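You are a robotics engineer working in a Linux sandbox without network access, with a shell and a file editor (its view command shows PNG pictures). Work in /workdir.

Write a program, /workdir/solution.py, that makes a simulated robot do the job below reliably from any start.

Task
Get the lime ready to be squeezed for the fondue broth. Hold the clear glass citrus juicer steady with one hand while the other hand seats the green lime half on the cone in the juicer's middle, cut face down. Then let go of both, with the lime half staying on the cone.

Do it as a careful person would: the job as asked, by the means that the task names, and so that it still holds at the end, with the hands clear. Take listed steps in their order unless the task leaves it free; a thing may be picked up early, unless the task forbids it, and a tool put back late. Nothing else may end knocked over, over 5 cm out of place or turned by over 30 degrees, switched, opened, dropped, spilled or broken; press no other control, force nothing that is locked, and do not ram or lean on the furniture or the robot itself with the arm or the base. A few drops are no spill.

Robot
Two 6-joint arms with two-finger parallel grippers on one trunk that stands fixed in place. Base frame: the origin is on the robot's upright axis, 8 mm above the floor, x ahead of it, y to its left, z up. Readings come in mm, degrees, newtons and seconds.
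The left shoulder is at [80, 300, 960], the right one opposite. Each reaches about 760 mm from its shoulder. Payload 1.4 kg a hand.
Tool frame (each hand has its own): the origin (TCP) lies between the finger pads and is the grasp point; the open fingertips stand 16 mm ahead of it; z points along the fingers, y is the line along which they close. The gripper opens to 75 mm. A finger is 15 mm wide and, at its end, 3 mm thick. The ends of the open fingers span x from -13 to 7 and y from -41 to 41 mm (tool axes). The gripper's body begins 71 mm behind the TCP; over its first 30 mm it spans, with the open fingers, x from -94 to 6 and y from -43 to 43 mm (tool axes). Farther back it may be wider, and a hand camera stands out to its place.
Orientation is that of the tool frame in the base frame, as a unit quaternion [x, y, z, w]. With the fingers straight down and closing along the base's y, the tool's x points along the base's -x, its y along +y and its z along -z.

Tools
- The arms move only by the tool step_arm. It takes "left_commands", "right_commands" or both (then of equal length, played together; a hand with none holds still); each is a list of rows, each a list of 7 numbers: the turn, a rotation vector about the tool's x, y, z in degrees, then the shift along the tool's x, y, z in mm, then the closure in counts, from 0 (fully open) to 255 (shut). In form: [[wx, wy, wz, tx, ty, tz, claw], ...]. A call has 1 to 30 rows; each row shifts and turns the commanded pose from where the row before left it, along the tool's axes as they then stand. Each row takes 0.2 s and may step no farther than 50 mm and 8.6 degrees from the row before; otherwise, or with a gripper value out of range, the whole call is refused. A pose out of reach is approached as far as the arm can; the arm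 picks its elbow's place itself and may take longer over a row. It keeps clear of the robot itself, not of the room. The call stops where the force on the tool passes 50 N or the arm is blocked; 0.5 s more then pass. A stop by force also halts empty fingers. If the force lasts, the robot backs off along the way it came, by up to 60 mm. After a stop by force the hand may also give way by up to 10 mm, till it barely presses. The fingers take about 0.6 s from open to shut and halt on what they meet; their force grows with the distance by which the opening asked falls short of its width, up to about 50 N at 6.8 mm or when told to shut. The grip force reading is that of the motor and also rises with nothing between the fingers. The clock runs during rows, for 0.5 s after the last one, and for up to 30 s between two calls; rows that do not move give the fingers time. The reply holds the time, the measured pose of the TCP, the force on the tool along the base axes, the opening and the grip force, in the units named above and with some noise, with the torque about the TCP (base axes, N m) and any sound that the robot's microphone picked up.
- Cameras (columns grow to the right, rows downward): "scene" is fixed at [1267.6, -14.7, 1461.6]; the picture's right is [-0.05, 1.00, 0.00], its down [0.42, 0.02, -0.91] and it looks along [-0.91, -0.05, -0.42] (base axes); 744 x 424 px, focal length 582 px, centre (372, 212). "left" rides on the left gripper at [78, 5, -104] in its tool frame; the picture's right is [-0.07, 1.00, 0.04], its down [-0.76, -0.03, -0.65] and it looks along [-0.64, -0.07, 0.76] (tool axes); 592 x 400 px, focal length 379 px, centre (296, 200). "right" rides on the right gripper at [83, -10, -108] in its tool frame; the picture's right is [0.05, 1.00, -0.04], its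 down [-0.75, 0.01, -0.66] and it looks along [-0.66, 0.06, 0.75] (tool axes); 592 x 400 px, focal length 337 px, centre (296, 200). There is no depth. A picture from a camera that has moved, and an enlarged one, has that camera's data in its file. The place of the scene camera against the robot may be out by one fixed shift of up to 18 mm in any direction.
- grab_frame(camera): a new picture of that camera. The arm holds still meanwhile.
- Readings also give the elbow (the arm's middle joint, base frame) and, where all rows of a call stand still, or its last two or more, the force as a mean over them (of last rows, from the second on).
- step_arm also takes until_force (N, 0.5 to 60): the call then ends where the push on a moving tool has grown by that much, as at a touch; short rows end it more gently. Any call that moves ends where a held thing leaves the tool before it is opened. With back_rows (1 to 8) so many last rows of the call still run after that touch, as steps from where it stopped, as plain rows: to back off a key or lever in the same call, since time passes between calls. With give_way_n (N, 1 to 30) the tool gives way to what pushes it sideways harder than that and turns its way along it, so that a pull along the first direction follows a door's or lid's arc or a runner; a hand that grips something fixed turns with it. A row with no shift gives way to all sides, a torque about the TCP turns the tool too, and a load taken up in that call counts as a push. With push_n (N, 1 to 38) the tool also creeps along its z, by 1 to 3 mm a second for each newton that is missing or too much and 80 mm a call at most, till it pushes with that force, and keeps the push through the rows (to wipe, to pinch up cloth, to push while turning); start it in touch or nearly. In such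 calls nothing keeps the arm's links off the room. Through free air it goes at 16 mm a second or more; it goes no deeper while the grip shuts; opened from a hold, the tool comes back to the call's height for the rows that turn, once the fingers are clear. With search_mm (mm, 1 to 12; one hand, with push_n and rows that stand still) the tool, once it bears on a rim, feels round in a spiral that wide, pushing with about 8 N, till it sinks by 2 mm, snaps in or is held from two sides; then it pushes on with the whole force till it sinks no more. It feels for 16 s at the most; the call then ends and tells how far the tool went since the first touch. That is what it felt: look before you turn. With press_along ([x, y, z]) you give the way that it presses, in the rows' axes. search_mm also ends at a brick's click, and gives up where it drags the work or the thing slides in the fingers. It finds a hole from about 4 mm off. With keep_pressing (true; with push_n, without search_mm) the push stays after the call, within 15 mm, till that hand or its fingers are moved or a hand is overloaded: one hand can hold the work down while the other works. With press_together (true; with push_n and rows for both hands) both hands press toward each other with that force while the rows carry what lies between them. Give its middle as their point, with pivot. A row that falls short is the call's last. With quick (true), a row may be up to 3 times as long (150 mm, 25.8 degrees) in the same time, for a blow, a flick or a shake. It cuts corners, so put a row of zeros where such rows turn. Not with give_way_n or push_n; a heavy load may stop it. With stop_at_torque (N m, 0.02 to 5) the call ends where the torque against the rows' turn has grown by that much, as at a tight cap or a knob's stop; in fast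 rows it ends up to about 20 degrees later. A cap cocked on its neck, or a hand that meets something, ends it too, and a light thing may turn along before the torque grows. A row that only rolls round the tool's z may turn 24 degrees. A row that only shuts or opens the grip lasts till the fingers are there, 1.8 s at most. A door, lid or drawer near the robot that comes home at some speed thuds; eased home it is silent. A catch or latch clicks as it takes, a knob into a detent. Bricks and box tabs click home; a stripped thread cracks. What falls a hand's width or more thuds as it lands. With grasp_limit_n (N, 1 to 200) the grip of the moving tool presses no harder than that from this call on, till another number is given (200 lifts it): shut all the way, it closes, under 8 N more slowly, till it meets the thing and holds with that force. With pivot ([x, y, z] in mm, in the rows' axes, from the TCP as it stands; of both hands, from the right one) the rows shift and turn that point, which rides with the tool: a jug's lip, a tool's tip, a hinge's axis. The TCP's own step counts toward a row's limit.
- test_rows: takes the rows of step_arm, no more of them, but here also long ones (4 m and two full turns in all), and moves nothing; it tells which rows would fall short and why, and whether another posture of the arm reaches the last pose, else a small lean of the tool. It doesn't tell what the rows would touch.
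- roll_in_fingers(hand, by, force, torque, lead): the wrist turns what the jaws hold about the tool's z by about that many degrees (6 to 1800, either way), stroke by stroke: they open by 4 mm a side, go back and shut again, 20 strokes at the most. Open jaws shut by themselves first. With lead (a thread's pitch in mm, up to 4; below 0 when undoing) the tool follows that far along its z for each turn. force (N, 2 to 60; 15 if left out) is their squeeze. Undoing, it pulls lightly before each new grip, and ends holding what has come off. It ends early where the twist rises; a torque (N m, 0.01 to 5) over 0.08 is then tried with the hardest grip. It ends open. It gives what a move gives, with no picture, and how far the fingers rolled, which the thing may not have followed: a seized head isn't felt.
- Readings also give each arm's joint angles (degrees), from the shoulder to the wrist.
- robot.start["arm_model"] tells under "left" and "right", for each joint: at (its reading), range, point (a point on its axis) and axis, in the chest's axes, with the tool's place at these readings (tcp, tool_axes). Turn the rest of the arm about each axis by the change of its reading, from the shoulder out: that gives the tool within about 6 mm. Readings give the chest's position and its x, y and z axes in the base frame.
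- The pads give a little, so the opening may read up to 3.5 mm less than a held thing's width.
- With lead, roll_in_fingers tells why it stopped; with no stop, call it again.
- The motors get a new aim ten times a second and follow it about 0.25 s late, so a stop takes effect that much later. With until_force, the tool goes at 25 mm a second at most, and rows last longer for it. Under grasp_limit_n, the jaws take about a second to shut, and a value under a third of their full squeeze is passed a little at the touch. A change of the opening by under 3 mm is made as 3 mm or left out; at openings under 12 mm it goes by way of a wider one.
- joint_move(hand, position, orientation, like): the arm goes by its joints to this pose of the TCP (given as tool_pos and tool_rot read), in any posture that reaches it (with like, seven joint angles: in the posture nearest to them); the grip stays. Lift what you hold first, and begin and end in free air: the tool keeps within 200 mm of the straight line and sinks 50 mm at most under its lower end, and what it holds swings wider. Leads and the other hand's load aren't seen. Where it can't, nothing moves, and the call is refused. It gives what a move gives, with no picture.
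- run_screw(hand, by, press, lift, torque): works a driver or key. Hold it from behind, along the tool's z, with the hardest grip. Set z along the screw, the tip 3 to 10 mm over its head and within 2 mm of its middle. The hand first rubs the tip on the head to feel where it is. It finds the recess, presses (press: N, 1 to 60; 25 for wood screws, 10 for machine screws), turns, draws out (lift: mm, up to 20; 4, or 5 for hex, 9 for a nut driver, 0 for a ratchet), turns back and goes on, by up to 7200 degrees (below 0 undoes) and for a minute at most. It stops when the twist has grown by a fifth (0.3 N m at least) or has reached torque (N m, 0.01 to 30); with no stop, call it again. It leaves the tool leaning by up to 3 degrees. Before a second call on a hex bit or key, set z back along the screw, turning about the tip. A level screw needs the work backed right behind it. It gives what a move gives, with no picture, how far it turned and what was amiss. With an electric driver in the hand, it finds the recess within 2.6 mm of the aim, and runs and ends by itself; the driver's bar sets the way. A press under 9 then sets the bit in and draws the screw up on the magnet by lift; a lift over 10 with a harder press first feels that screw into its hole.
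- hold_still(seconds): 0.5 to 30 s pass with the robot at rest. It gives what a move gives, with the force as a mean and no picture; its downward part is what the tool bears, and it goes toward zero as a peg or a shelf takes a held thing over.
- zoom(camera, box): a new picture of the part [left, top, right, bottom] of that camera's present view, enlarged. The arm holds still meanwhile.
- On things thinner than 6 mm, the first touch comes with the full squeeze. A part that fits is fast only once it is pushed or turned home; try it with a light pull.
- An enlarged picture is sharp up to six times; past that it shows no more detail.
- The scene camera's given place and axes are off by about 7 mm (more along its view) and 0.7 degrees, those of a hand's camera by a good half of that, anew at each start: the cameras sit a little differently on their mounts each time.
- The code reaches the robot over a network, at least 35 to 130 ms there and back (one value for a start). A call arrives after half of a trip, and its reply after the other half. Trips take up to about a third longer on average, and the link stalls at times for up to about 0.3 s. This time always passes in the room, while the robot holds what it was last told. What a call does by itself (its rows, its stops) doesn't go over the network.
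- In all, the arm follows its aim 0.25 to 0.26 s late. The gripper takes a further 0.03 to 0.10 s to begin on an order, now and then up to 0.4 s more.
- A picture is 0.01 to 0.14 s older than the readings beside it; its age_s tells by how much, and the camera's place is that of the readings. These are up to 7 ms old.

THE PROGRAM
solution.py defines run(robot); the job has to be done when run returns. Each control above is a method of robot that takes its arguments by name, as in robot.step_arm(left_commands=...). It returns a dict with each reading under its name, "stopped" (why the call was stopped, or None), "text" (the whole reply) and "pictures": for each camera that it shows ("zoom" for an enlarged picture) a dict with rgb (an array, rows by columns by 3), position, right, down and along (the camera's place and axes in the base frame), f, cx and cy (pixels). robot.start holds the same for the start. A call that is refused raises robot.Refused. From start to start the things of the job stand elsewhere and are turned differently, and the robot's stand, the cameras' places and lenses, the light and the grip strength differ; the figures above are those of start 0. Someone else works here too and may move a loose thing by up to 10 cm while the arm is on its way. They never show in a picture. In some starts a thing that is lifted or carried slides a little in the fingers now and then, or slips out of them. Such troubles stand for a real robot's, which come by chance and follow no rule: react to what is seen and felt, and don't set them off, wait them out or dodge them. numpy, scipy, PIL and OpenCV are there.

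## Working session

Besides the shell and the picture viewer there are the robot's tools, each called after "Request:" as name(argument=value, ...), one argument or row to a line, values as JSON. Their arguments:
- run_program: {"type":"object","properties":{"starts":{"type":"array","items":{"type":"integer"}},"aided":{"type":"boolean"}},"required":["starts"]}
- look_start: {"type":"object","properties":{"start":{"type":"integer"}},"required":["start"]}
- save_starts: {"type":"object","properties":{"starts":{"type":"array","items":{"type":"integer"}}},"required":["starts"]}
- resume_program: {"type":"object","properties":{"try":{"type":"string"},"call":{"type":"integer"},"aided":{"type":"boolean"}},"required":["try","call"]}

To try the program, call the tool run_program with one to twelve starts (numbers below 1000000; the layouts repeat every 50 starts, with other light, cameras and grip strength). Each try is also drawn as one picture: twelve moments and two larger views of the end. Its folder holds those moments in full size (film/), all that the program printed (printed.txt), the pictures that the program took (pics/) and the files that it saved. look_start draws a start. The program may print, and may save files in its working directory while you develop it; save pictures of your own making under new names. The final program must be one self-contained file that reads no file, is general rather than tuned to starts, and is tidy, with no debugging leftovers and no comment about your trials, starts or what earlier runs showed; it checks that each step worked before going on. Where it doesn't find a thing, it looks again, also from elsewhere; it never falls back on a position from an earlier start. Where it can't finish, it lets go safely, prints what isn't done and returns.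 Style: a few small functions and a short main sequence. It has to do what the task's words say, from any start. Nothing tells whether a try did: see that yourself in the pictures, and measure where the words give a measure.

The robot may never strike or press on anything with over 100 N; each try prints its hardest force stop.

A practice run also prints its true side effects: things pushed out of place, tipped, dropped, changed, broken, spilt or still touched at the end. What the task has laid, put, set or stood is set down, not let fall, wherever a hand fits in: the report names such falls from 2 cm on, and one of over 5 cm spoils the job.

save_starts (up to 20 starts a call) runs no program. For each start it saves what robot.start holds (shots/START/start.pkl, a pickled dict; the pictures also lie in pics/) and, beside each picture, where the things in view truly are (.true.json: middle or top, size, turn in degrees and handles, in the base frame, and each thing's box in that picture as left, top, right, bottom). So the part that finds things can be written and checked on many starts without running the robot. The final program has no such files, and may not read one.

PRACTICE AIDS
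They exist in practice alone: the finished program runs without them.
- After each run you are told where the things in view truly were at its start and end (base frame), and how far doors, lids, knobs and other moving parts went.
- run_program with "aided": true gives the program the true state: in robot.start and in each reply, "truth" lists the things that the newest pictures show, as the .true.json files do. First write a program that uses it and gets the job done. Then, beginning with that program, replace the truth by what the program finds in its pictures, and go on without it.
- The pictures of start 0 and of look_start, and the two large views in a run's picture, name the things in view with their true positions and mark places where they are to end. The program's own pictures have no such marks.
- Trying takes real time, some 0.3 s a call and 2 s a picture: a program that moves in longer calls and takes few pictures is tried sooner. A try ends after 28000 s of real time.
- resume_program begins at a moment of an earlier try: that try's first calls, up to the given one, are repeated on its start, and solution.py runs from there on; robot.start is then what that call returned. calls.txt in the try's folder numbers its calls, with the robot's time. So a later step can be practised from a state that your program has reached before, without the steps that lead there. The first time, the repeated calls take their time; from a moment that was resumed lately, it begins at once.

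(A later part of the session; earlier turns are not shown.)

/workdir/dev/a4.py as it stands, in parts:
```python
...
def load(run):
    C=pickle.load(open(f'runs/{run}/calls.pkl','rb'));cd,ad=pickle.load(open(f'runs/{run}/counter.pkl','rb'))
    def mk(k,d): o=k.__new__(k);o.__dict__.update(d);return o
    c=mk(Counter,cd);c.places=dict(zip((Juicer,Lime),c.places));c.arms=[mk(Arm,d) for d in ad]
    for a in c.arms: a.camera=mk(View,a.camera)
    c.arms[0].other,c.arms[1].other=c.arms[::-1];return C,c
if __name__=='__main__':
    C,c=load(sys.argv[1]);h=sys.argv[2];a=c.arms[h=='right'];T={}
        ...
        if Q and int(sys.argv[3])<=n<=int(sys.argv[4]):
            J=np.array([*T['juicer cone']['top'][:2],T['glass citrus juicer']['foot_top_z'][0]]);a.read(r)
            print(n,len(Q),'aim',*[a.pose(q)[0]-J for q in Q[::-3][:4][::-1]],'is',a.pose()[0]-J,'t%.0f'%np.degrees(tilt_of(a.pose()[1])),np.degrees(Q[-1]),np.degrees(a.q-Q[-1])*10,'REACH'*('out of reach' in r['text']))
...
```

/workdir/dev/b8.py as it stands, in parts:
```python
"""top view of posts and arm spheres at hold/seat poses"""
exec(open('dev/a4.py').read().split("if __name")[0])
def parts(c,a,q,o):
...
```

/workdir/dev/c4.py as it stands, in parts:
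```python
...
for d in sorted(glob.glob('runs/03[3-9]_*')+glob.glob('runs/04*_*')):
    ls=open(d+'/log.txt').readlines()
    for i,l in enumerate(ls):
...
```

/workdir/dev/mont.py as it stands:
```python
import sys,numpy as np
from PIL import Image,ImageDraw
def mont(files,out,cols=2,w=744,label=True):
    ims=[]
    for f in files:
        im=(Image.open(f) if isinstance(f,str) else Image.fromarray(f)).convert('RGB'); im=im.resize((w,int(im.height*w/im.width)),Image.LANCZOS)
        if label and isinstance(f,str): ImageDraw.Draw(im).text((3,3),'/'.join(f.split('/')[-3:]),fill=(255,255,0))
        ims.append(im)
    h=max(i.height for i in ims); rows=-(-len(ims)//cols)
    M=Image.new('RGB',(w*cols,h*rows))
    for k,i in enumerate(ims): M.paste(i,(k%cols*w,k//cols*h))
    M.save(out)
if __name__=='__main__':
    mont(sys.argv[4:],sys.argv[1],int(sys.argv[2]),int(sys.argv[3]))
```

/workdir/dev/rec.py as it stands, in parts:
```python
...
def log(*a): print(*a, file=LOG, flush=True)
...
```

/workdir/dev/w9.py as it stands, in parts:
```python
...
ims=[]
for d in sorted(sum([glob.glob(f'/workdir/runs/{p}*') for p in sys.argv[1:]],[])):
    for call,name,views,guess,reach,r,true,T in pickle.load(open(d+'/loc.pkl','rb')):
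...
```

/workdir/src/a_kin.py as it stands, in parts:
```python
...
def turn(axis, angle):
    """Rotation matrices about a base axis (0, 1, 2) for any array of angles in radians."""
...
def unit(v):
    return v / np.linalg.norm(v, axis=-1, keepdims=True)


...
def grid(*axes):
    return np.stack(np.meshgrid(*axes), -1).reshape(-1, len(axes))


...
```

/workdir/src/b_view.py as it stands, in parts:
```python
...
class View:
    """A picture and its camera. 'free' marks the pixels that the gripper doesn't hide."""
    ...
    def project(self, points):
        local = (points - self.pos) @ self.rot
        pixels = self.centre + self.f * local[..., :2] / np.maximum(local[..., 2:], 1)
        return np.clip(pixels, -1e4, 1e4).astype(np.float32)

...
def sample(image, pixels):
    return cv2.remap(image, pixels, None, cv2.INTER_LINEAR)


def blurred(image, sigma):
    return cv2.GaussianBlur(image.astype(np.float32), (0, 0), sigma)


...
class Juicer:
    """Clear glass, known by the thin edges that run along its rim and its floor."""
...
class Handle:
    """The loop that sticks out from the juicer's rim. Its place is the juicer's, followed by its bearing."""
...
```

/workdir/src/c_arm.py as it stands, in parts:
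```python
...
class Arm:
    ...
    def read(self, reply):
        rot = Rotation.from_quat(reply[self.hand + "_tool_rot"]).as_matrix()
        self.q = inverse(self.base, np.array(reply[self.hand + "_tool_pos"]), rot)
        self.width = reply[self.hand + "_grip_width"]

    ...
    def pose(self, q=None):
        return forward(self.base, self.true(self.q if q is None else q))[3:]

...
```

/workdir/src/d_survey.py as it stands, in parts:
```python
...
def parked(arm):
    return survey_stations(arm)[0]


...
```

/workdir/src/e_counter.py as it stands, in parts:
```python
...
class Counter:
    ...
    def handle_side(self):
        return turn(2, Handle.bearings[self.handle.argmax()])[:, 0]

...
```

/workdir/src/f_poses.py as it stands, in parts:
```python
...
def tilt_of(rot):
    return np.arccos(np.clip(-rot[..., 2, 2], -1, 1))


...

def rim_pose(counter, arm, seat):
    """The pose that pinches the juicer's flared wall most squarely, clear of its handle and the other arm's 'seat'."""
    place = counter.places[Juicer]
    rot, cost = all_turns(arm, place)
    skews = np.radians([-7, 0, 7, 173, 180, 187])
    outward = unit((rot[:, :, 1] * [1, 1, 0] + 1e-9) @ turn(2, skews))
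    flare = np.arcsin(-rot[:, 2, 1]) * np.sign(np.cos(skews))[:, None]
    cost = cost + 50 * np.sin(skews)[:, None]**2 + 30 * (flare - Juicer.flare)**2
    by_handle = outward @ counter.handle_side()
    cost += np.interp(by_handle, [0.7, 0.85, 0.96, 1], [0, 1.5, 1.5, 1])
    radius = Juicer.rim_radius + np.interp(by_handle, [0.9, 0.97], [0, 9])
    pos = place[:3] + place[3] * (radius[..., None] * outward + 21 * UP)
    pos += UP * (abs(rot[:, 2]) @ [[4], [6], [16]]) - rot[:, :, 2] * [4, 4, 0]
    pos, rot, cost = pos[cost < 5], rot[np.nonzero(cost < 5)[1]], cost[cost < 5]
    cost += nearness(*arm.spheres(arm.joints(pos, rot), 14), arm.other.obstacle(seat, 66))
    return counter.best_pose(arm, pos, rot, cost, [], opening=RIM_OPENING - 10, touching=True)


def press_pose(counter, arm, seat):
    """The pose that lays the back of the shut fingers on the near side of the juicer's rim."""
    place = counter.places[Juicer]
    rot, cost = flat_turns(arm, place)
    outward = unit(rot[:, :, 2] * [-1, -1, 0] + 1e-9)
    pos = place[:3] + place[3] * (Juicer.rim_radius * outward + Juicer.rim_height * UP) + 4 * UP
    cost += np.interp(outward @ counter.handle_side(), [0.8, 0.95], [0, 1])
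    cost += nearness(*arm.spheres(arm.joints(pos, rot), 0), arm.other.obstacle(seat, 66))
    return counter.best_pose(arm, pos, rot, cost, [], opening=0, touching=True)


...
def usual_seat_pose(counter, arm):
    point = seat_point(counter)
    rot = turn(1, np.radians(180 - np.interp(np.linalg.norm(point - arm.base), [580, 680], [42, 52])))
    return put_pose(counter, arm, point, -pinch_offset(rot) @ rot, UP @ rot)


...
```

View /tmp/m.png

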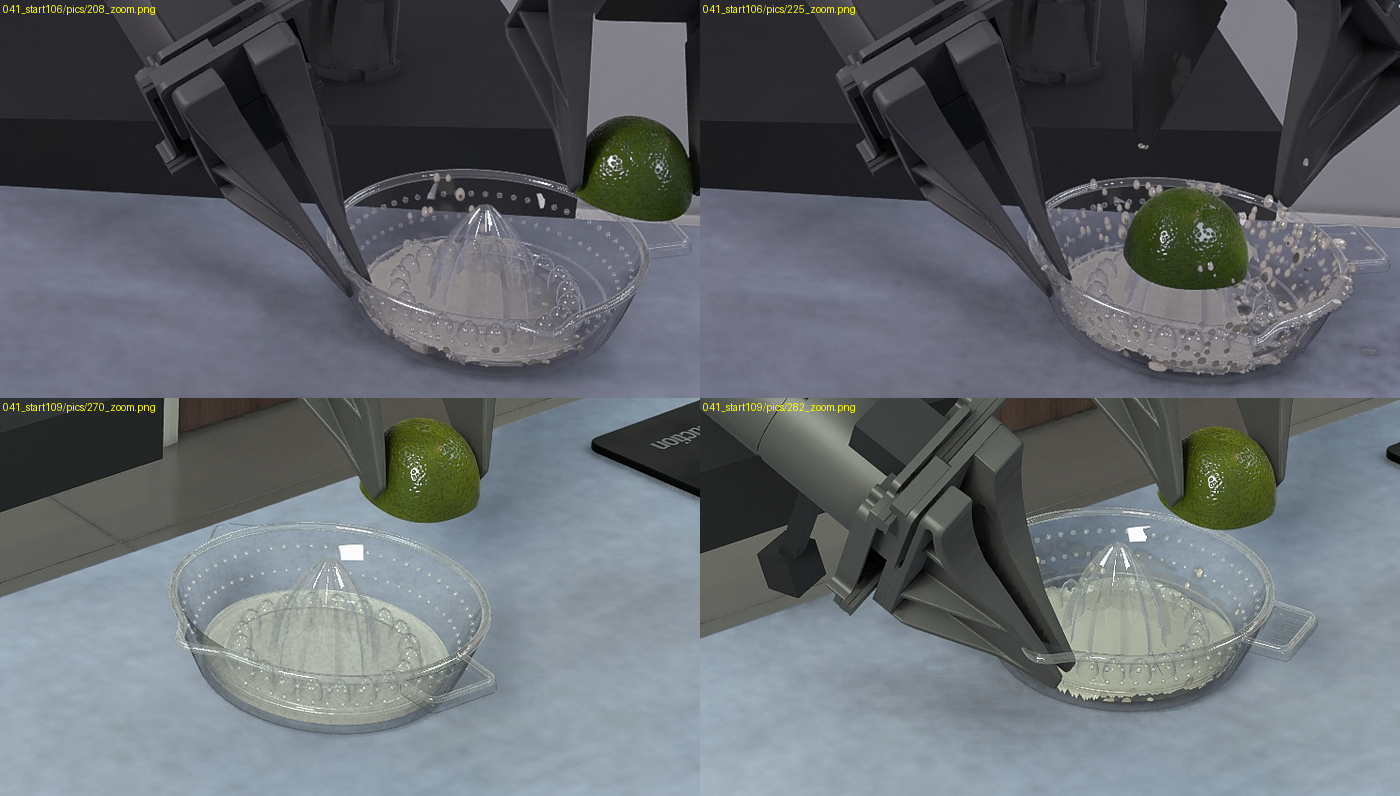

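```bash
cd /workdir
cat dev/a2.py; cat > dev/c6.py <<'E'
"""holder's width/force and juicer tilt per call: c6.py RUNDIR hand from to"""
import pickle,sys,numpy as np
for run,h,a in [x.split(':') for x in sys.argv[1:]]:
    C=pickle.load(open(f'runs/{run}/calls.pkl','rb'));o=[]
    for n in range(int(a)-1,int(a)+9):
        name,kw,r=C[n];T={t['name']:t for t in r.get('truth',[])}
        if name=='step_arm': o.append(f"{n}{'*' if h+'_commands' in kw else ''} t{r['t']:.1f} w{r[h+'_grip_width']} F{r[h+'_grip_force']} z{r[h+'_tool_pos'][2]:.0f} T{T.get('glass citrus juicer',{}).get('tilt')}")
    print(run,' | '.join(o))
E
python3 dev/c6.py 041_start106:right:178 033_start6:right:139 037_start58:right:178 041_start108:right:185 039_start56:right:155 039_start72:right:150 033_start22:right:140 041_start123:right:121 040_start79:left:170
```

```text
"""grip width history: a2.py RUN hand from to"""
import pickle,sys,numpy as np
np.set_printoptions(precision=0,suppress=True)
C=pickle.load(open(f'runs/{sys.argv[1]}/calls.pkl','rb'));h=sys.argv[2]
for n in range(int(sys.argv[3]),int(sys.argv[4])+1):
    name,kw,r=C[n]
    if name=='step_arm' and (h+'_commands' in kw or n%4==0): print(n,r['t'],len(kw.get(h+'_commands',[])),np.array(r[h+'_tool_pos']),r[h+'_grip_width'],r[h+'_grip_force'],r['stopped'] or '',r.get('sound',''))
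041_start106 177* t334.0 w69.8 F0.1 z984 T0 | 178* t340.8 w5.9 F5.8 z982 T4 | 180 t341.7 w5.9 F5.8 z982 T4 | 183 t348.5 w6.8 F5.5 z983 T0 | 184 t350.1 w6.8 F5.4 z983 T0 | 185 t351.3 w6.7 F5.5 z983 T0 | 186 t352.5 w6.7 F5.3 z983 T0
033_start6 138* t220.3 w70.0 F0.0 z980 T0 | 139* t227.1 w7.9 F7.5 z975 T3 | 141 t227.9 w7.9 F7.9 z975 T3 | 144 t233.9 w8.8 F6.1 z976 T0 | 145 t235.4 w8.8 F5.9 z976 T0 | 146 t236.6 w8.8 F6.3 z976 T0 | 147 t238.2 w8.8 F6.2 z976 T0
037_start58 177* t313.8 w70.4 F0.1 z997 T0 | 178* t320.6 w6.2 F26.8 z992 T4 | 180 t321.6 w6.0 F26.3 z992 T4 | 183 t326.9 w7.1 F5.3 z993 T0 | 184 t328.6 w7.1 F5.6 z993 T0 | 185 t329.8 w7.1 F5.4 z993 T0 | 186 t331.4 w7.1 F5.6 z993 T0
041_start108 184* t341.2 w69.8 F0.0 z995 T0 | 185* t348.1 w5.8 F6.2 z996 T0 | 187 t349.1 w5.8 F6.2 z996 T0 | 190 t354.9 w5.8 F6.1 z996 T0 | 191 t356.6 w5.8 F6.8 z996 T0 | 192 t357.8 w5.8 F6.7 z996 T0 | 193 t359.5 w5.8 F6.4 z996 T0
039_start56 154* t259.2 w70.2 F0.1 z984 T0 | 155* t266.0 w7.5 F5.2 z980 T0 | 157 t266.9 w7.5 F5.7 z980 T0 | 160 t273.6 w7.5 F5.7 z980 T0 | 161 t275.1 w7.5 F5.8 z980 T0 | 162 t276.3 w7.5 F5.4 z980 T0 | 163 t277.5 w7.5 F5.5 z980 T0
039_start72 149* t253.2 w70.1 F0.0 z1016 T0 | 150* t260.0 w4.2 F5.7 z1021 T0 | 152* t262.4 w4.2 F5.8 z1020 T0 | 153 t263.2 w4.2 F5.5 z1020 T0 | 156 t268.6 w4.2 F5.7 z1020 T0 | 157 t270.3 w4.2 F5.7 z1020 T0 | 158 t271.7 w4.2 F5.8 z1020 T0
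033_start22 139* t228.0 w69.9 F0.2 z1008 T0 | 140* t234.9 w6.2 F4.6 z1012 T0 | 142 t235.8 w6.2 F4.6 z1012 T0 | 145 t241.9 w6.2 F4.3 z1012 T0 | 146 t243.6 w6.2 F4.6 z1012 T0 | 147 t245.2 w6.2 F3.8 z1012 T0 | 148 t246.6 w6.2 F4.3 z1012 T0
041_start123 120* t178.0 w69.8 F0.0 z985 T0 | 121* t184.8 w5.4 F7.6 z988 T0 | 123* t186.3 w5.6 F6.1 z988 T0 | 124 t187.1 w5.5 F6.0 z987 T0 | 127 t191.9 w5.5 F5.9 z987 T0 | 128 t193.5 w5.5 F5.9 z987 T0 | 129 t194.8 w5.5 F5.3 z987 T0
040_start79 169* t258.3 w69.9 F0.1 z995 T0 | 170* t265.3 w4.1 F19.5 z997 T1 | 172 t266.1 w4.1 F19.6 z997 T1 | 175 t270.9 w4.1 F20.0 z997 T1 | 176 t272.5 w4.1 F19.2 z997 T1 | 177 t273.9 w4.1 F19.5 z997 T1 | 178 t275.6 w4.1 F19.5 z997 T1
```

```bash
cd /workdir && cat > dev/c7.py <<'E'
"""best rim pinch by slope class"""
exec(open('dev/a4.py').read().split("if __name")[0])
import inspect
src=open('src/f_poses.py').read();src=src[src.index('def rim_pose'):src.index('def press_pose')]
for run in sys.argv[1:]:
    C,c=load(run);l,r=c.arms;T={t['name']:t for x in C[:90] for t in x[2].get('truth',[])};J=T['glass citrus juicer']
    c.places[Juicer]=np.array([*T['juicer cone']['top'][:2],J['foot_top_z'][0],J['size'][1]/157]);c.z=J['foot_top_z'][0]
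    c.handle=np.cos(Handle.bearings-np.radians(J['yaw']+90))
    for a in c.arms: a.q=a.aim=parked(a)
    print(run,c.places[Juicer][:3],'right seats: %.1f'%usual_seat_pose(c,r)[1],end=' || ')
    seat,cs=usual_seat_pose(c,l)
    for lo,hi in((15,22),(22,25),(25,28),(28,34)):
      for side in(1,-1):
        exec(src.replace("30 * (flare - Juicer.flare)**2",f"9*((np.degrees(flare)<{lo})|(np.degrees(flare)>{hi})|(rot[:,2,1]*{side}<0))"))
        q,cost=rim_pose(c,r,seat);p,R=r.pose(q);o=unit((p-c.places[Juicer][:3]+4*R[:,2])*[1,1,0])
        if cost<30: print('s%.0f t%.0f c%.1f h%.0f'%(np.degrees(np.arcsin(R[2,1])),np.degrees(tilt_of(R)),cost,np.degrees(np.arccos(o@c.handle_side()))),end=' | ')
    print('press %.1f'%press_pose(c,r,seat)[1])
E
OMP_NUM_THREADS=1 python3 dev/c7.py 041_start106 033_start6 039_start56 041_start108 037_start58 041_start109 039_start59 033_start9 041_start122 039_start72 033_start22
```

```text
041_start106 [538. 272. 940.] right seats: 7.1 || s18 t66 c4.7 h177 | s22 t64 c2.7 h176 | s27 t64 c1.5 h172 | s-27 t64 c12.6 h104 | s32 t66 c0.9 h173 | s-32 t66 c5.1 h106 | press 0.2
033_start6 [538. 272. 940.] right seats: 6.6 || s22 t62 c2.8 h177 | s22 t64 c2.7 h176 | s27 t64 c1.5 h172 | s-27 t64 c15.2 h104 | s32 t66 c0.9 h173 | s-31 t64 c6.2 h107 | press 0.2
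039_start56 [538. 272. 940.] right seats: 7.1 || s18 t68 c4.6 h178 | s22 t64 c2.6 h176 | s-23 t66 c25.3 h100 | s27 t64 c1.5 h172 | s-27 t66 c9.7 h103 | s32 t66 c0.9 h173 | s-32 t66 c4.4 h106 | press 0.2
041_start108 [607. 153. 962.] right seats: 3.7 || s21 t60 c1.8 h151 | s-22 t62 c27.9 h118 | s22 t64 c2.1 h159 | s-23 t66 c12.3 h127 | s26 t60 c0.7 h147 | s-27 t66 c4.8 h129 | s34 t60 c0.3 h154 | s-32 t66 c2.5 h132 | press 0.2
037_start58 [607. 153. 962.] right seats: 4.1 || s21 t60 c2.3 h151 | s-22 t62 c28.2 h118 | s24 t56 c2.4 h166 | s-23 t66 c18.6 h127 | s26 t60 c0.9 h147 | s-27 t66 c6.3 h129 | s34 t60 c0.4 h154 | s-31 t64 c2.6 h133 | press 0.2
041_start109 [655. 104. 973.] right seats: 4.2 || s21 t60 c1.9 h83 | s23 t66 c4.3 h98 | s-23 t68 c27.0 h163 | s26 t62 c0.9 h75 | s-27 t66 c6.7 h160 | s34 t60 c0.3 h83 | s-32 t66 c3.8 h157 | press 0.3
039_start59 [655. 104. 973.] right seats: 3.9 || s22 t62 c1.5 h82 | s22 t64 c1.5 h81 | s-23 t68 c14.6 h163 | s26 t62 c0.6 h75 | s-27 t66 c6.1 h160 | s34 t60 c0.3 h83 | s-32 t68 c3.4 h158 | press 0.3
033_start9 [655. 104. 973.] right seats: 4.7 || s22 t62 c1.6 h82 | s22 t64 c2.1 h88 | s26 t62 c0.9 h75 | s-27 t66 c12.0 h160 | s34 t60 c0.3 h83 | s-32 t66 c5.0 h157 | press 0.3
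041_start122 [586. 222. 968.] right seats: 12.9 || s18 t68 c25.4 h119 | s23 t66 c2.7 h122 | s-23 t66 c26.4 h154 | s27 t66 c2.0 h117 | s-28 t68 c6.7 h165 | s32 t66 c1.2 h120 | s-32 t68 c3.1 h168 | press 0.2
039_start72 [586. 222. 968.] right seats: 13.1 || s23 t66 c5.6 h121 | s27 t64 c2.2 h125 | s-27 t64 c15.0 h157 | s31 t64 c1.4 h121 | s-32 t66 c4.5 h169 | press 0.2
033_start22 [586. 222. 968.] right seats: 12.3 || s18 t68 c9.4 h118 | s23 t66 c2.6 h121 | s27 t64 c1.6 h115 | s-27 t66 c13.3 h156 | s31 t64 c0.7 h111 | s-32 t66 c3.9 h169 | press 0.2
```

```bash
cd /workdir && cat > dev/c8.py <<'E'
"""mean top view of the juicer at rim height, handle to the right"""
exec(open('dev/a4.py').read().split("if __name")[0])
ims=[]
for d in sorted(glob.glob('runs/04*_*')):
    for n,name,vs,g,re,r,t,T in pickle.load(open(d+'/loc.pkl','rb')):
        if name=='Juicer' and len(vs)==2 and r is not None:
            v=View.__new__(View);v.__dict__.update(vs[0]);a=np.radians(T['glass citrus juicer']['yaw']+90)
            P=grid(np.arange(-110,110,1/3),np.arange(110,-110,-1/3),34)@turn(2,a).T*r[3]+r[:3]
            G=np.log(v.grey.astype(np.float32)+20);G=abs(G-blurred(G,2))
            ims.append(sample(G,v.project(P).reshape(660,660,2)))
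m=np.mean(ims,0);cv2.imwrite('/tmp/m.png',np.clip(m/np.percentile(m,99.5)*255,0,255));print(len(ims))
E
OMP_NUM_THREADS=1 python3 dev/c8.py
```

```text
97[ WARN:0@5.101] global loadsave.cpp:1063 imwrite_ Unsupported depth image for selected encoder is fallbacked to CV_8U.
```

View /tmp/m.png

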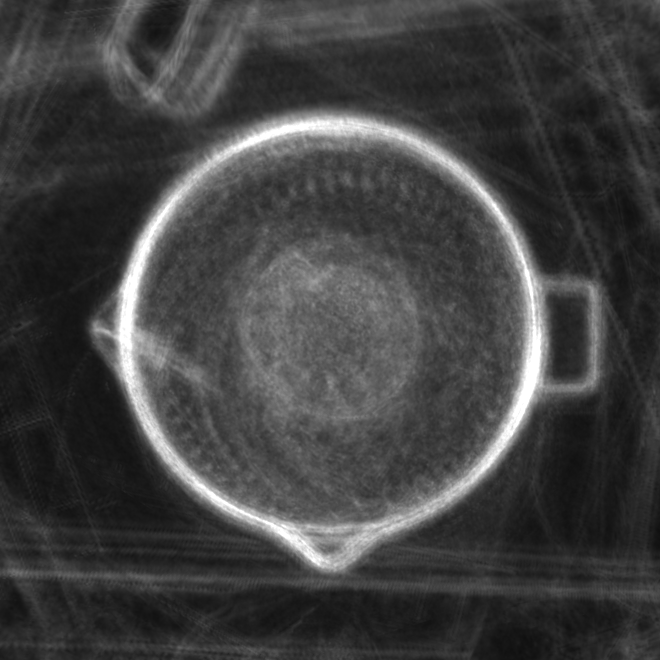

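```bash
cd /workdir; cat > dev/c9.py <<'E'
"""pinch bearing from the handle against the outcome"""
exec(open('dev/a4.py').read().split("if __name")[0])
import re
rows=[]
for d in sorted(sum([glob.glob(f'runs/{p}*') for p in sys.argv[1:]],[])):
    try: ls=open(d+'/log.txt').readlines();C,c=load(d[5:])
    except Exception: continue
    for l in ls:
        w=l.split()
        if len(w)>4 and w[1]=='shut' and float(w[4])<35:
            n=int(w[0]);a=c.arms[w[2]=='right'];S=[]
            for k in(n-12,n-1,n):
                T={t['name']:t for x in C[max(k-8,0):k+1] for t in x[2].get('truth',[])}
                if 'juicer cone' in T and 'glass citrus juicer' in T: J=T['glass citrus juicer'];S.append(np.array([*T['juicer cone']['top'][:2],J['yaw'],J['tilt']]))
            if len(S)<3: continue
            a.read(C[n-1][2]);p,R=a.pose();o=(p+4*R[:,2])[:2]-S[1][:2];b=(np.degrees(np.arctan2(o[1],o[0]))-S[1][2]-90)%360
            if np.hypot(*o)>100: continue
            trail='+' if o[0]*R[1,2]-o[1]*R[0,2]<0 else '-'
            rows.append((b,f"{b:.0f}{trail} {d[5:].replace('_start','/')} t{np.degrees(tilt_of(R)):.0f} s{abs(np.degrees(np.arcsin(R[2,1]))):.0f} r{np.hypot(*o):.0f} w{w[4]} pre{np.hypot(*(S[1]-S[0])[:2]):.0f} mv{np.hypot(*(S[2]-S[1])[:2]):.0f} turn{S[2][2]-S[1][2]:.0f} T{S[2][3]:.0f}"))
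rows.sort()
for i in range(0,len(rows),2): print(*[r[1].ljust(58) for r in rows[i:i+2]])
E
OMP_NUM_THREADS=1 python3 dev/c9.py 030 033 037 039 040 041
```

```text
2+ 039/73 t42 s19 r72 w25.5 pre0 mv1 turn0 T0              3+ 039/84 t54 s20 r78 w25.7 pre0 mv3 turn-1 T0            
47+ 030/18 t40 s22 r61 w4.8 pre0 mv0 turn-1 T0             49+ 037/55 t44 s21 r57 w5.1 pre0 mv2 turn-3 T0            
51+ 039/68 t52 s23 r61 w5.0 pre0 mv4 turn-4 T1             52+ 037/61 t54 s20 r58 w5.3 pre0 mv2 turn-1 T0            
57+ 030/9 t50 s19 r70 w4.9 pre0 mv1 turn0 T1               69- 037/54 t40 s22 r68 w5.2 pre0 mv4 turn-2 T0            
77+ 037/50 t42 s20 r69 w4.3 pre0 mv0 turn0 T0              80+ 040/77 t52 s19 r67 w4.3 pre0 mv3 turn0 T0             
88+ 039/67 t64 s22 r69 w5.8 pre0 mv4 turn-2 T0             97+ 039/66 t54 s20 r60 w4.8 pre0 mv4 turn-1 T0            
98+ 037/63 t56 s20 r53 w4.8 pre0 mv3 turn0 T0              104+ 030/29 t52 s20 r68 w5.4 pre0 mv5 turn1 T0            
119+ 040/78 t44 s20 r63 w4.3 pre0 mv1 turn0 T0             120+ 030/20 t52 s19 r64 w4.0 pre0 mv1 turn0 T0            
120+ 040/79 t52 s19 r68 w4.1 pre0 mv2 turn-3 T1            123+ 030/28 t54 s20 r64 w3.7 pre0 mv1 turn0 T0            
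129+ 040/70 t54 s20 r65 w5.6 pre0 mv1 turn0 T0             144+ 039/76 t52 s16 r55 w5.6 pre1 mv2 turn-1 T1           
146+ 041/126 t52 s16 r60 w5.5 pre0 mv2 turn0 T1            157+ 030/32 t56 s21 r62 w5.5 pre0 mv1 turn-358 T0         
159+ 040/82 t54 s20 r63 w4.7 pre0 mv1 turn1 T0             175+ 030/24 t52 s20 r64 w5.6 pre0 mv3 turn1 T0            
184- 037/62 t56 s20 r51 w5.1 pre0 mv3 turn-2 T0            184+ 040/74 t42 s19 r69 w5.0 pre0 mv4 turn0 T0            
186- 041/106 t62 s30 r67 w5.9 pre0 mv0 turn0 T4            187- 039/56 t62 s31 r68 w7.5 pre0 mv4 turn0 T0            
188+ 037/65 t36 s20 r57 w4.2 pre0 mv5 turn5 T0             190- 033/6 t64 s31 r65 w7.9 pre0 mv8 turn5 T3             
205+ 039/75 t52 s19 r68 w5.2 pre0 mv3 turn-1 T0            207+ 037/57 t52 s19 r59 w5.4 pre0 mv3 turn-3 T0           
211- 037/58 t60 s30 r66 w6.2 pre0 mv4 turn-1 T4            214- 041/108 t62 s26 r66 w5.8 pre0 mv2 turn0 T0           
215- 041/123 t60 s22 r65 w5.4 pre0 mv2 turn-2 T0           221+ 030/30 t54 s20 r57 w4.8 pre0 mv4 turn4 T0            
226- 030/22 t64 s27 r97 w5.7 pre36 mv40 turn36 T0          230+ 037/60 t52 s19 r68 w5.6 pre0 mv1 turn-1 T0           
234- 039/72 t66 s27 r65 w4.2 pre0 mv6 turn4 T0             237+ 040/80 t52 s19 r61 w5.0 pre0 mv1 turn0 T0            
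238+ 041/130 t52 s20 r60 w4.9 pre0 mv1 turn0 T0            238+ 041/80 t52 s19 r61 w4.6 pre0 mv1 turn1 T0            
241- 033/22 t66 s27 r68 w6.2 pre0 mv6 turn2 T0             255- 037/53 t54 s20 r58 w5.4 pre0 mv1 turn2 T0            
274- 041/109 t61 s26 r69 w6.9 pre9 mv23 turn25 T2          275- 030/9 t60 s22 r68 w6.1 pre0 mv20 turn17 T0           
276- 033/9 t60 s25 r73 w5.9 pre2 mv8 turn4 T0              279- 039/59 t61 s21 r73 w6.3 pre11 mv20 turn21 T0         
297+ 040/71 t54 s20 r64 w4.5 pre0 mv4 turn0 T0             298+ 030/21 t52 s20 r71 w5.3 pre0 mv11 turn-2 T0          
308+ 030/31 t54 s19 r60 w5.4 pre0 mv6 turn3 T0             312+ 040/81 t52 s19 r63 w5.2 pre0 mv4 turn2 T0            
314+ 033/31 t54 s20 r57 w5.1 pre0 mv0 turn0 T0             353- 037/64 t58 s21 r72 w26.2 pre0 mv9 turn4 T1           
```

```bash
cd /workdir && ls runs/041_start109/pics | grep png | awk -F_ '$1>=269 && $1<=284' | tr '\n' ' '; sed -n 238,250p runs/041_start109/calls.txt | cut -c1-120; python3 dev/a4.py 041_start109 right 238 247; python3 dev/mont.py /tmp/m.png 2 592 runs/041_start109/pics/274_right.png runs/041_start109/pics/275_right.png runs/041_start109/pics/280_right.png runs/041_start109/pics/281_right.png
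```

```text
269_left.png 270_zoom.png 282_zoom.png 284_left.png 238 405.8 s step_arm
239 407.6 s step_arm
240 408.8 s step_arm
241 410.6 s step_arm
242 411.9 s step_arm
243 413.3 s step_arm
244 414.6 s step_arm
245 415.8 s step_arm
246 417.0 s step_arm
247 422.2 s step_arm
248 422.3 s zoom
249 423.1 s step_arm
250 423.2 s grab_frame
238 24 aim [ -49. -244.  168.] [ -21. -179.  135.] [  -2. -111.  101.] [  4. -65.  78.] is [  5. -65.  83.] t67 [29. 54. 32. 23. -6. 34.] [ -2.  19. -43.  19.   5.  -4.] 
239 6 aim [  4. -65.  61.] [  4. -65.  55.] is [  3. -66.  60.] t64 [29. 59. 25. 28. -5. 33.] [ -4.  44. -93.  45.   1.  -1.] 
240 3 aim [  2. -62.  53.] is [  3. -64.  56.] t64 [29. 60. 25. 28. -5. 34.] [ -5.  35. -71.  31.   2.  -4.] 
241 6 aim [  4. -64.  39.] [  4. -65.  33.] is [  7. -57.  49.] t65 [29. 56. 37. 22. -6. 34.] [  1.  29. -68.  12.   5.   2.] 
242 4 aim [ -3. -69.  28.] [ -4. -71.  23.] is [  2. -59.  46.] t65 [29. 56. 37. 24. -6. 33.] [  3.  12. -37. -22.   8.   6.] 
243 4 aim [ -5. -73.  21.] [ -5. -75.  18.] is [ -4. -68.  35.] t61 [29. 56. 37. 25. -6. 33.] [  2.  10. -39.   6.   5.   5.] 
244 3 aim [ -4. -73.  18.] is [ -2. -69.  31.] t61 [29. 56. 37. 24. -6. 33.] [ -1.  11. -37.   9.   6.   3.] 
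245 3 aim [ -5. -73.  20.] is [ -4. -71.  30.] t61 [29. 56. 37. 23. -6. 33.] [ -1.  13. -38.  14.   4.   2.] 
246 3 aim [ -6. -71.  22.] is [ -4. -70.  30.] t61 [29. 56. 37. 23. -6. 33.] [ -2.  15. -39.  16.   4.   1.] 
247 10 aim [ -6. -72.  22.] [ -6. -72.  22.] [ -6. -72.  22.] [ -6. -72.  22.] is [ -2. -69.  29.] t62 [29. 56. 37. 23. -6. 33.] [ -1.  20. -41.   8.   2.   1.] Traceback (most recent call last):
  File "/workdir/dev/mont.py", line 14, in <module>
    mont(sys.argv[4:],sys.argv[1],int(sys.argv[2]),int(sys.argv[3]))
    ~~~~^^^^^^^^^^^^^^^^^^^^^^^^^^^^^^^^^^^^^^^^^^^^^^^^^^^^^^^^^^^^
  File "/workdir/dev/mont.py", line 6, in mont
    im=(Image.open(f) if isinstance(f,str) else Image.fromarray(f)).convert('RGB'); im=im.resize((w,int(im.height*w/im.width)),Image.LANCZOS)
        ~~~~~~~~~~^^^
    fp = builtins.open(filename, "rb")
FileNotFoundError: [Errno 2] No such file or directory: 'runs/041_start109/pics/274_right.png'
```

View /tmp/m.png

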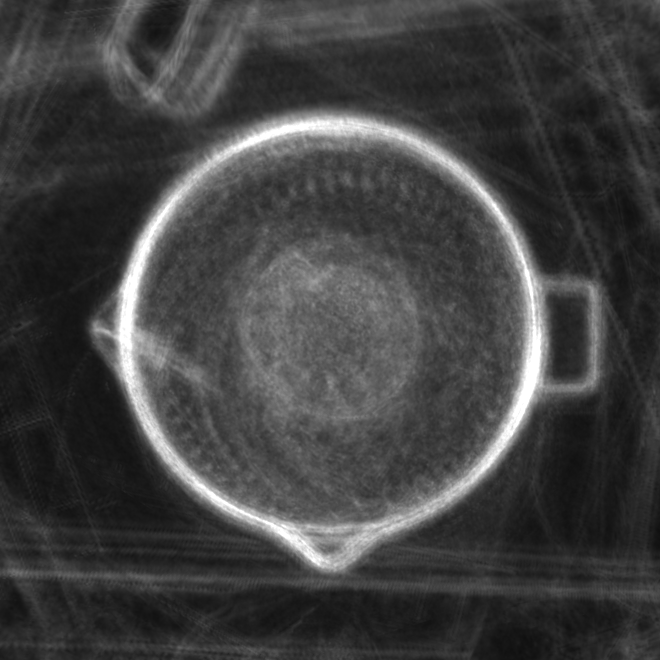

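```bash
cd /workdir && python3 dev/a4.py 041_start133 right 203 213 | cut -c1-220; echo; python3 dev/a4.py 041_start133 right 328 345 | cut -c1-220; python3 dev/a4.py 041_start133 left 322 345 | cut -c1-220; echo; python3 dev/a4.py 041_start183 right 292 300 | cut -c1-220; grep -h "rim_pose" runs/04*_start1[16]9/log.txt | grep right | head -5
```

```text
203 30 aim [-422. -346.  179.] [-433. -326.  164.] [-443. -308.  150.] [-454. -292.  138.] is [-454. -291.  140.] t80 [ 57. -50. 140.  14. -56.  46.] [-4.  3. -7.  5.  9. -4.] 
204 30 aim [-273.  -46.  245.] [-200.  -11.  216.] [-131.    4.  166.] [-74.  -3. 101.] is [-95.  18. 149.] t92 [ 40.  68.  30.  -8. -39.  84.] [ 20. -32.   4. -26.  16.  10.] 
205 1 aim [-60. -10.  77.] is [-88.  21. 146.] t95 [ 39.  74.  24.  -8. -37.  84.] [ 27. -37.  -3. -41.  26.  18.] 
206 6 aim [-58.  -6.  61.] [-57.  -5.  55.] is [-88.  22. 153.] t100 [ 39.  75.  28. -17. -38.  84.] [ 25. -39. -30. -50.  28.  29.] 
207 12 aim [-52. -14.  40.] [-47. -22.  25.] [-42. -31.  10.] [-41. -34.   5.] is [-83.  20. 139.] t100 [ 37.  78.  28. -14. -40.  82.] [ 41. -50. -36. -88.  45.  52.] 
208 5 aim [-37. -42.   5.] [-35. -46.   5.] is [-81.  17. 139.] t100 [ 36.  78.  28. -14. -41.  81.] [ 48. -49. -36. -93.  53.  56.] 
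209 3 aim [-35. -46.   5.] is [-81.  17. 139.] t100 [ 36.  78.  28. -14. -41.  81.] [ 48. -49. -36. -93.  53.  56.] 
210 3 aim [-35. -46.   5.] is [-81.  17. 139.] t100 [ 36.  78.  28. -14. -41.  81.] [ 48. -49. -36. -93.  53.  56.] 
211 3 aim [-35. -46.   5.] is [-81.  17. 139.] t100 [ 36.  78.  28. -14. -41.  81.] [ 48. -49. -36. -93.  53.  56.] 
212 17 aim [-45. -26.  11.] [-49. -19.  13.] [-53. -12.  15.] [-57.  -5.  17.] is [-84.  20. 138.] t101 [ 39.  75.  35. -21. -38.  84.] [ 21. -41. -40. -78.  28.  42.] 

328 30 aim [-425. -349.  175.] [-434. -329.  160.] [-444. -310.  146.] [-454. -294.  135.] is [-453. -295.  137.] t77 [ 56. -49. 138.  19. -54.  50.] [-7.  0. -8.  9. 10. -6.] 
329 30 aim [-295.  -58.  248.] [-222.  -18.  225.] [-150.    4.  182.] [-87.   4. 121.] is [-91.   4. 127.] t88 [ 42.  63.  36.  -9. -40.  94.] [  3. -17.  23. -11.  -5.   2.] 
330 2 aim [-58.  -9.  74.] is [-59.  -9.  79.] t88 [ 39.  75.  24.  -9. -37.  94.] [  2. -14.  22. -11.  -4.   0.] 
331 7 aim [-57.  -8.  70.] [-55.  -5.  56.] [-55.  -4.  52.] is [-56.  -4.  63.] t92 [ 39.  79.  26. -21. -38.  94.] [  0. -14.   5.   9.   2.   4.] 
332 4 aim [-54.  -4.  47.] [-54.  -5.  43.] is [-56.  -4.  56.] t93 [ 39.  80.  26. -22. -38.  93.] [  1. -18.  12.   2.   3.   5.] 
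333 3 aim [-54.  -5.  40.] is [-55.  -4.  49.] t92 [ 39.  80.  26. -22. -38.  93.] [  1. -15.  11.   2.   2.   5.] 
334 3 aim [-54.  -5.  41.] is [-55.  -4.  47.] t92 [ 39.  80.  26. -22. -38.  93.] [  1. -15.  20.  -5.   1.   5.] 
335 3 aim [-54.  -5.  44.] is [-55.  -5.  47.] t92 [ 39.  79.  26. -22. -38.  93.] [  1. -14.  20.  -7.   1.   5.] 
336 3 aim [-54.  -5.  46.] is [-55.  -5.  53.] t92 [ 39.  79.  26. -21. -38.  93.] [  1. -10.   6.   1.  -1.   4.] 
337 11 aim [-54.  -5.  40.] [-54.  -5.  31.] [-54.  -4.  22.] [-55.  -4.  14.] is [-55.  -4.  44.] t92 [ 39.  78.  32. -20. -38.  94.] [ -0.  -7. -14. -26.   1.   1.] 
340 10 aim [-55.  -4.  21.] [-55.  -5.  44.] [-56.  -6.  66.] [-57.  -8.  89.] is [-57.  -6.  72.] t90 [ 39.  75.  24. -15. -37.  94.] [ 2. -0. 22. -3. -1.  0.] 
341 30 aim [-460. -225.  209.] [-486. -268.  147.] [-472. -267.  154.] [-459. -273.  161.] is [-156.    5.  207.] t91 [ 62. -53. 146.  -0. -60.  59.] [-153.  966. -902. -136.  154.  345.] REACH
322 7 aim [-172. -247.   13.] [-171. -249.   29.] [-172. -250.   44.] is [-172. -251.   42.] t62 [-43.  61.  27.  32.  23. -10.] [-0.  1.  1. -0. -2.  1.] 
323 30 aim [-373.  -89.  154.] [-342.  -83.  161.] [-310.  -74.  167.] [-278.  -61.  172.] is [-281.  -60.  167.] t63 [-34.   5.  85.  27.  16.  -1.] [-2. -3.  8.  4.  1. -2.] 
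324 23 aim [-136.   50.  184.] [-110.   85.  184.] [-88. 122. 183.] [-88. 122. 148.] is [-86. 121. 131.] t68 [-4. 29. 65. 16. -8. 26.] [ 0. 15. -0.  6. -0. -4.] 
325 1 aim [-88. 122. 148.] is [-86. 121. 130.] t68 [-4. 29. 65. 16. -8. 26.] [-0. 16. -3. 10. -1. -3.] 
342 30 aim [-360.  144.  202.] [-395.  146.  189.] [-427.  148.  170.] [-456.  150.  148.] is [-455.  150.  148.] t70 [ -3. -54. 130.  34.  -8.  26.] [ 3. -2.  5. -7. -1. -2.] 
343 30 aim [-369.  -76.   80.] [-356. -108.   83.] [-326. -137.   93.] [-296. -165.   98.] is [-353.  -23.  103.] t80 [-53.  14. 111. -28.  35.  34.] [  93. -322.  257.  104.  -81.  -27.] REACH
345 4 aim [-353.  -23.  103.] [-353.  -23.  103.] is [-353.  -24.  103.] t80 [-43. -18. 137. -18.  27.  31.] [-0.  0.  0. -1. -0.  3.] 

292 30 aim [-420. -349.  183.] [-429. -328.  169.] [-439. -309.  156.] [-449. -292.  146.] is [-445. -293.  140.] t79 [ 57. -48. 136.  17. -54.  45.] [-14.   3.  10. -12.  12.  -2.] 
293 30 aim [-336.  -79.  258.] [-268.  -33.  247.] [-197.   -1.  215.] [-128.   11.  166.] is [-125.   10.  168.] t89 [ 45.  52.  49. -11. -43.  96.] [-3.  6. -9. -5. -1.  2.] 
294 4 aim [-107.   10.  146.] [-60.  -6.  80.] is [-59.  -8.  84.] t90 [ 39.  74.  27. -13. -37.  96.] [ -1.  15. -32.   9.  -5.  -2.] 
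295 6 aim [-60.  -6.  63.] [-60.  -6.  57.] is [-58.  -8.  58.] t86 [ 39.  74.  29. -10. -37.  97.] [ -2.  28. -51.  18.  -2.   1.] 
296 3 aim [-62.  -3.  57.] is [-58.  -6.  50.] t85 [ 39.  74.  29. -10. -37.  97.] [ -4.  29. -40.  13.  -1.   2.] 
297 3 aim [-63.  -3.  62.] is [-59.  -6.  52.] t85 [ 39.  73.  29. -10. -37.  97.] [ -4.  28. -40.  19.  -1.   4.] 
298 3 aim [-63.  -2.  65.] is [-60.  -5.  56.] t85 [ 39.  73.  29. -10. -37.  97.] [ -4.  35. -53.  25.  -1.   5.] 
299 16 aim [-61.  -3.  45.] [-60.  -4.  37.] [-60.  -5.  28.] [-60.  -6.  19.] is [-56.  -6.  45.] t88 [ 39.  73.  37. -16. -37.  97.] [ -2.  15. -43. -20.  -0.   6.] 
77 rim_pose right cost 46.43 tilt 72 slope 42 q4 -16 q5 48
107 rim_pose right cost 46.43 tilt 72 slope 42 q4 -16 q5 48
113 rim_pose right cost 11.77 tilt 70 slope 42 q4 -15 q5 49
76 rim_pose right cost 185.34 tilt 74 slope -38 q4 31 q5 -51
108 rim_pose right cost 185.34 tilt 74 slope -38 q4 31 q5 -51
```

```bash
cd /workdir && python3 - <<'E'
import pickle,glob
C=pickle.load(open('runs/041_start133/calls.pkl','rb'))
for n in (341,343): print([l for l in C[n][2]['text'].split('\n') if 'reach' in l or 'row' in l])
for n in (203,204,205,208): r=C[n][2];print(n,r['left_tool_pos'],r['left_ft_force'],r['right_ft_force'])
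C=pickle.load(open('runs/040_start83/calls.pkl','rb'))
for n in (142,): print([l for l in C[n][2]['text'].split('\n') if 'reach' in l or 'row' in l])
E
grep -l "out of reach" runs/03[3-9]*/log.txt runs/04*/log.txt; ls runs/041_start133/pics | grep zoom.png | tr '\n' ' '
```

```text
['right hand out of reach, approached as far as the arm can: row 6 (row 6: the arm would meet the other arm; short by 8.0 mm and 0.0 degrees)']
['left hand out of reach, approached as far as the arm can: row 17 (row 17: the arm would meet the other arm; short by 3.0 mm and 0.0 degrees)']
203 [675.3, 198.4, 1112.3] [-7.4, 1.3, -3.9] [0.0, -0.1, 2.7]
204 [681.3, 203.5, 1109.0] [-5.0, 1.1, -5.0] [-7.3, -0.8, 3.0]
205 [687.5, 205.7, 1104.1] [7.2, -1.1, -2.2] [-4.1, 3.9, 5.3]
208 [693.5, 209.0, 1092.2] [8.6, -0.1, -7.4] [-6.7, 4.3, 11.5]
['right hand out of reach, approached as far as the arm can: row 25 (row 25: the arm would meet the other arm; short by 11.0 mm and 0.0 degrees)']
runs/040_start71/log.txt
runs/040_start83/log.txt
runs/041_start133/log.txt
runs/041_start83/log.txt
226_zoom.png 233_zoom.png 245_zoom.png 246_zoom.png 264_zoom.png 361_zoom.png 368_zoom.png 379_zoom.png 380_zoom.png 386_zoom.png 
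```

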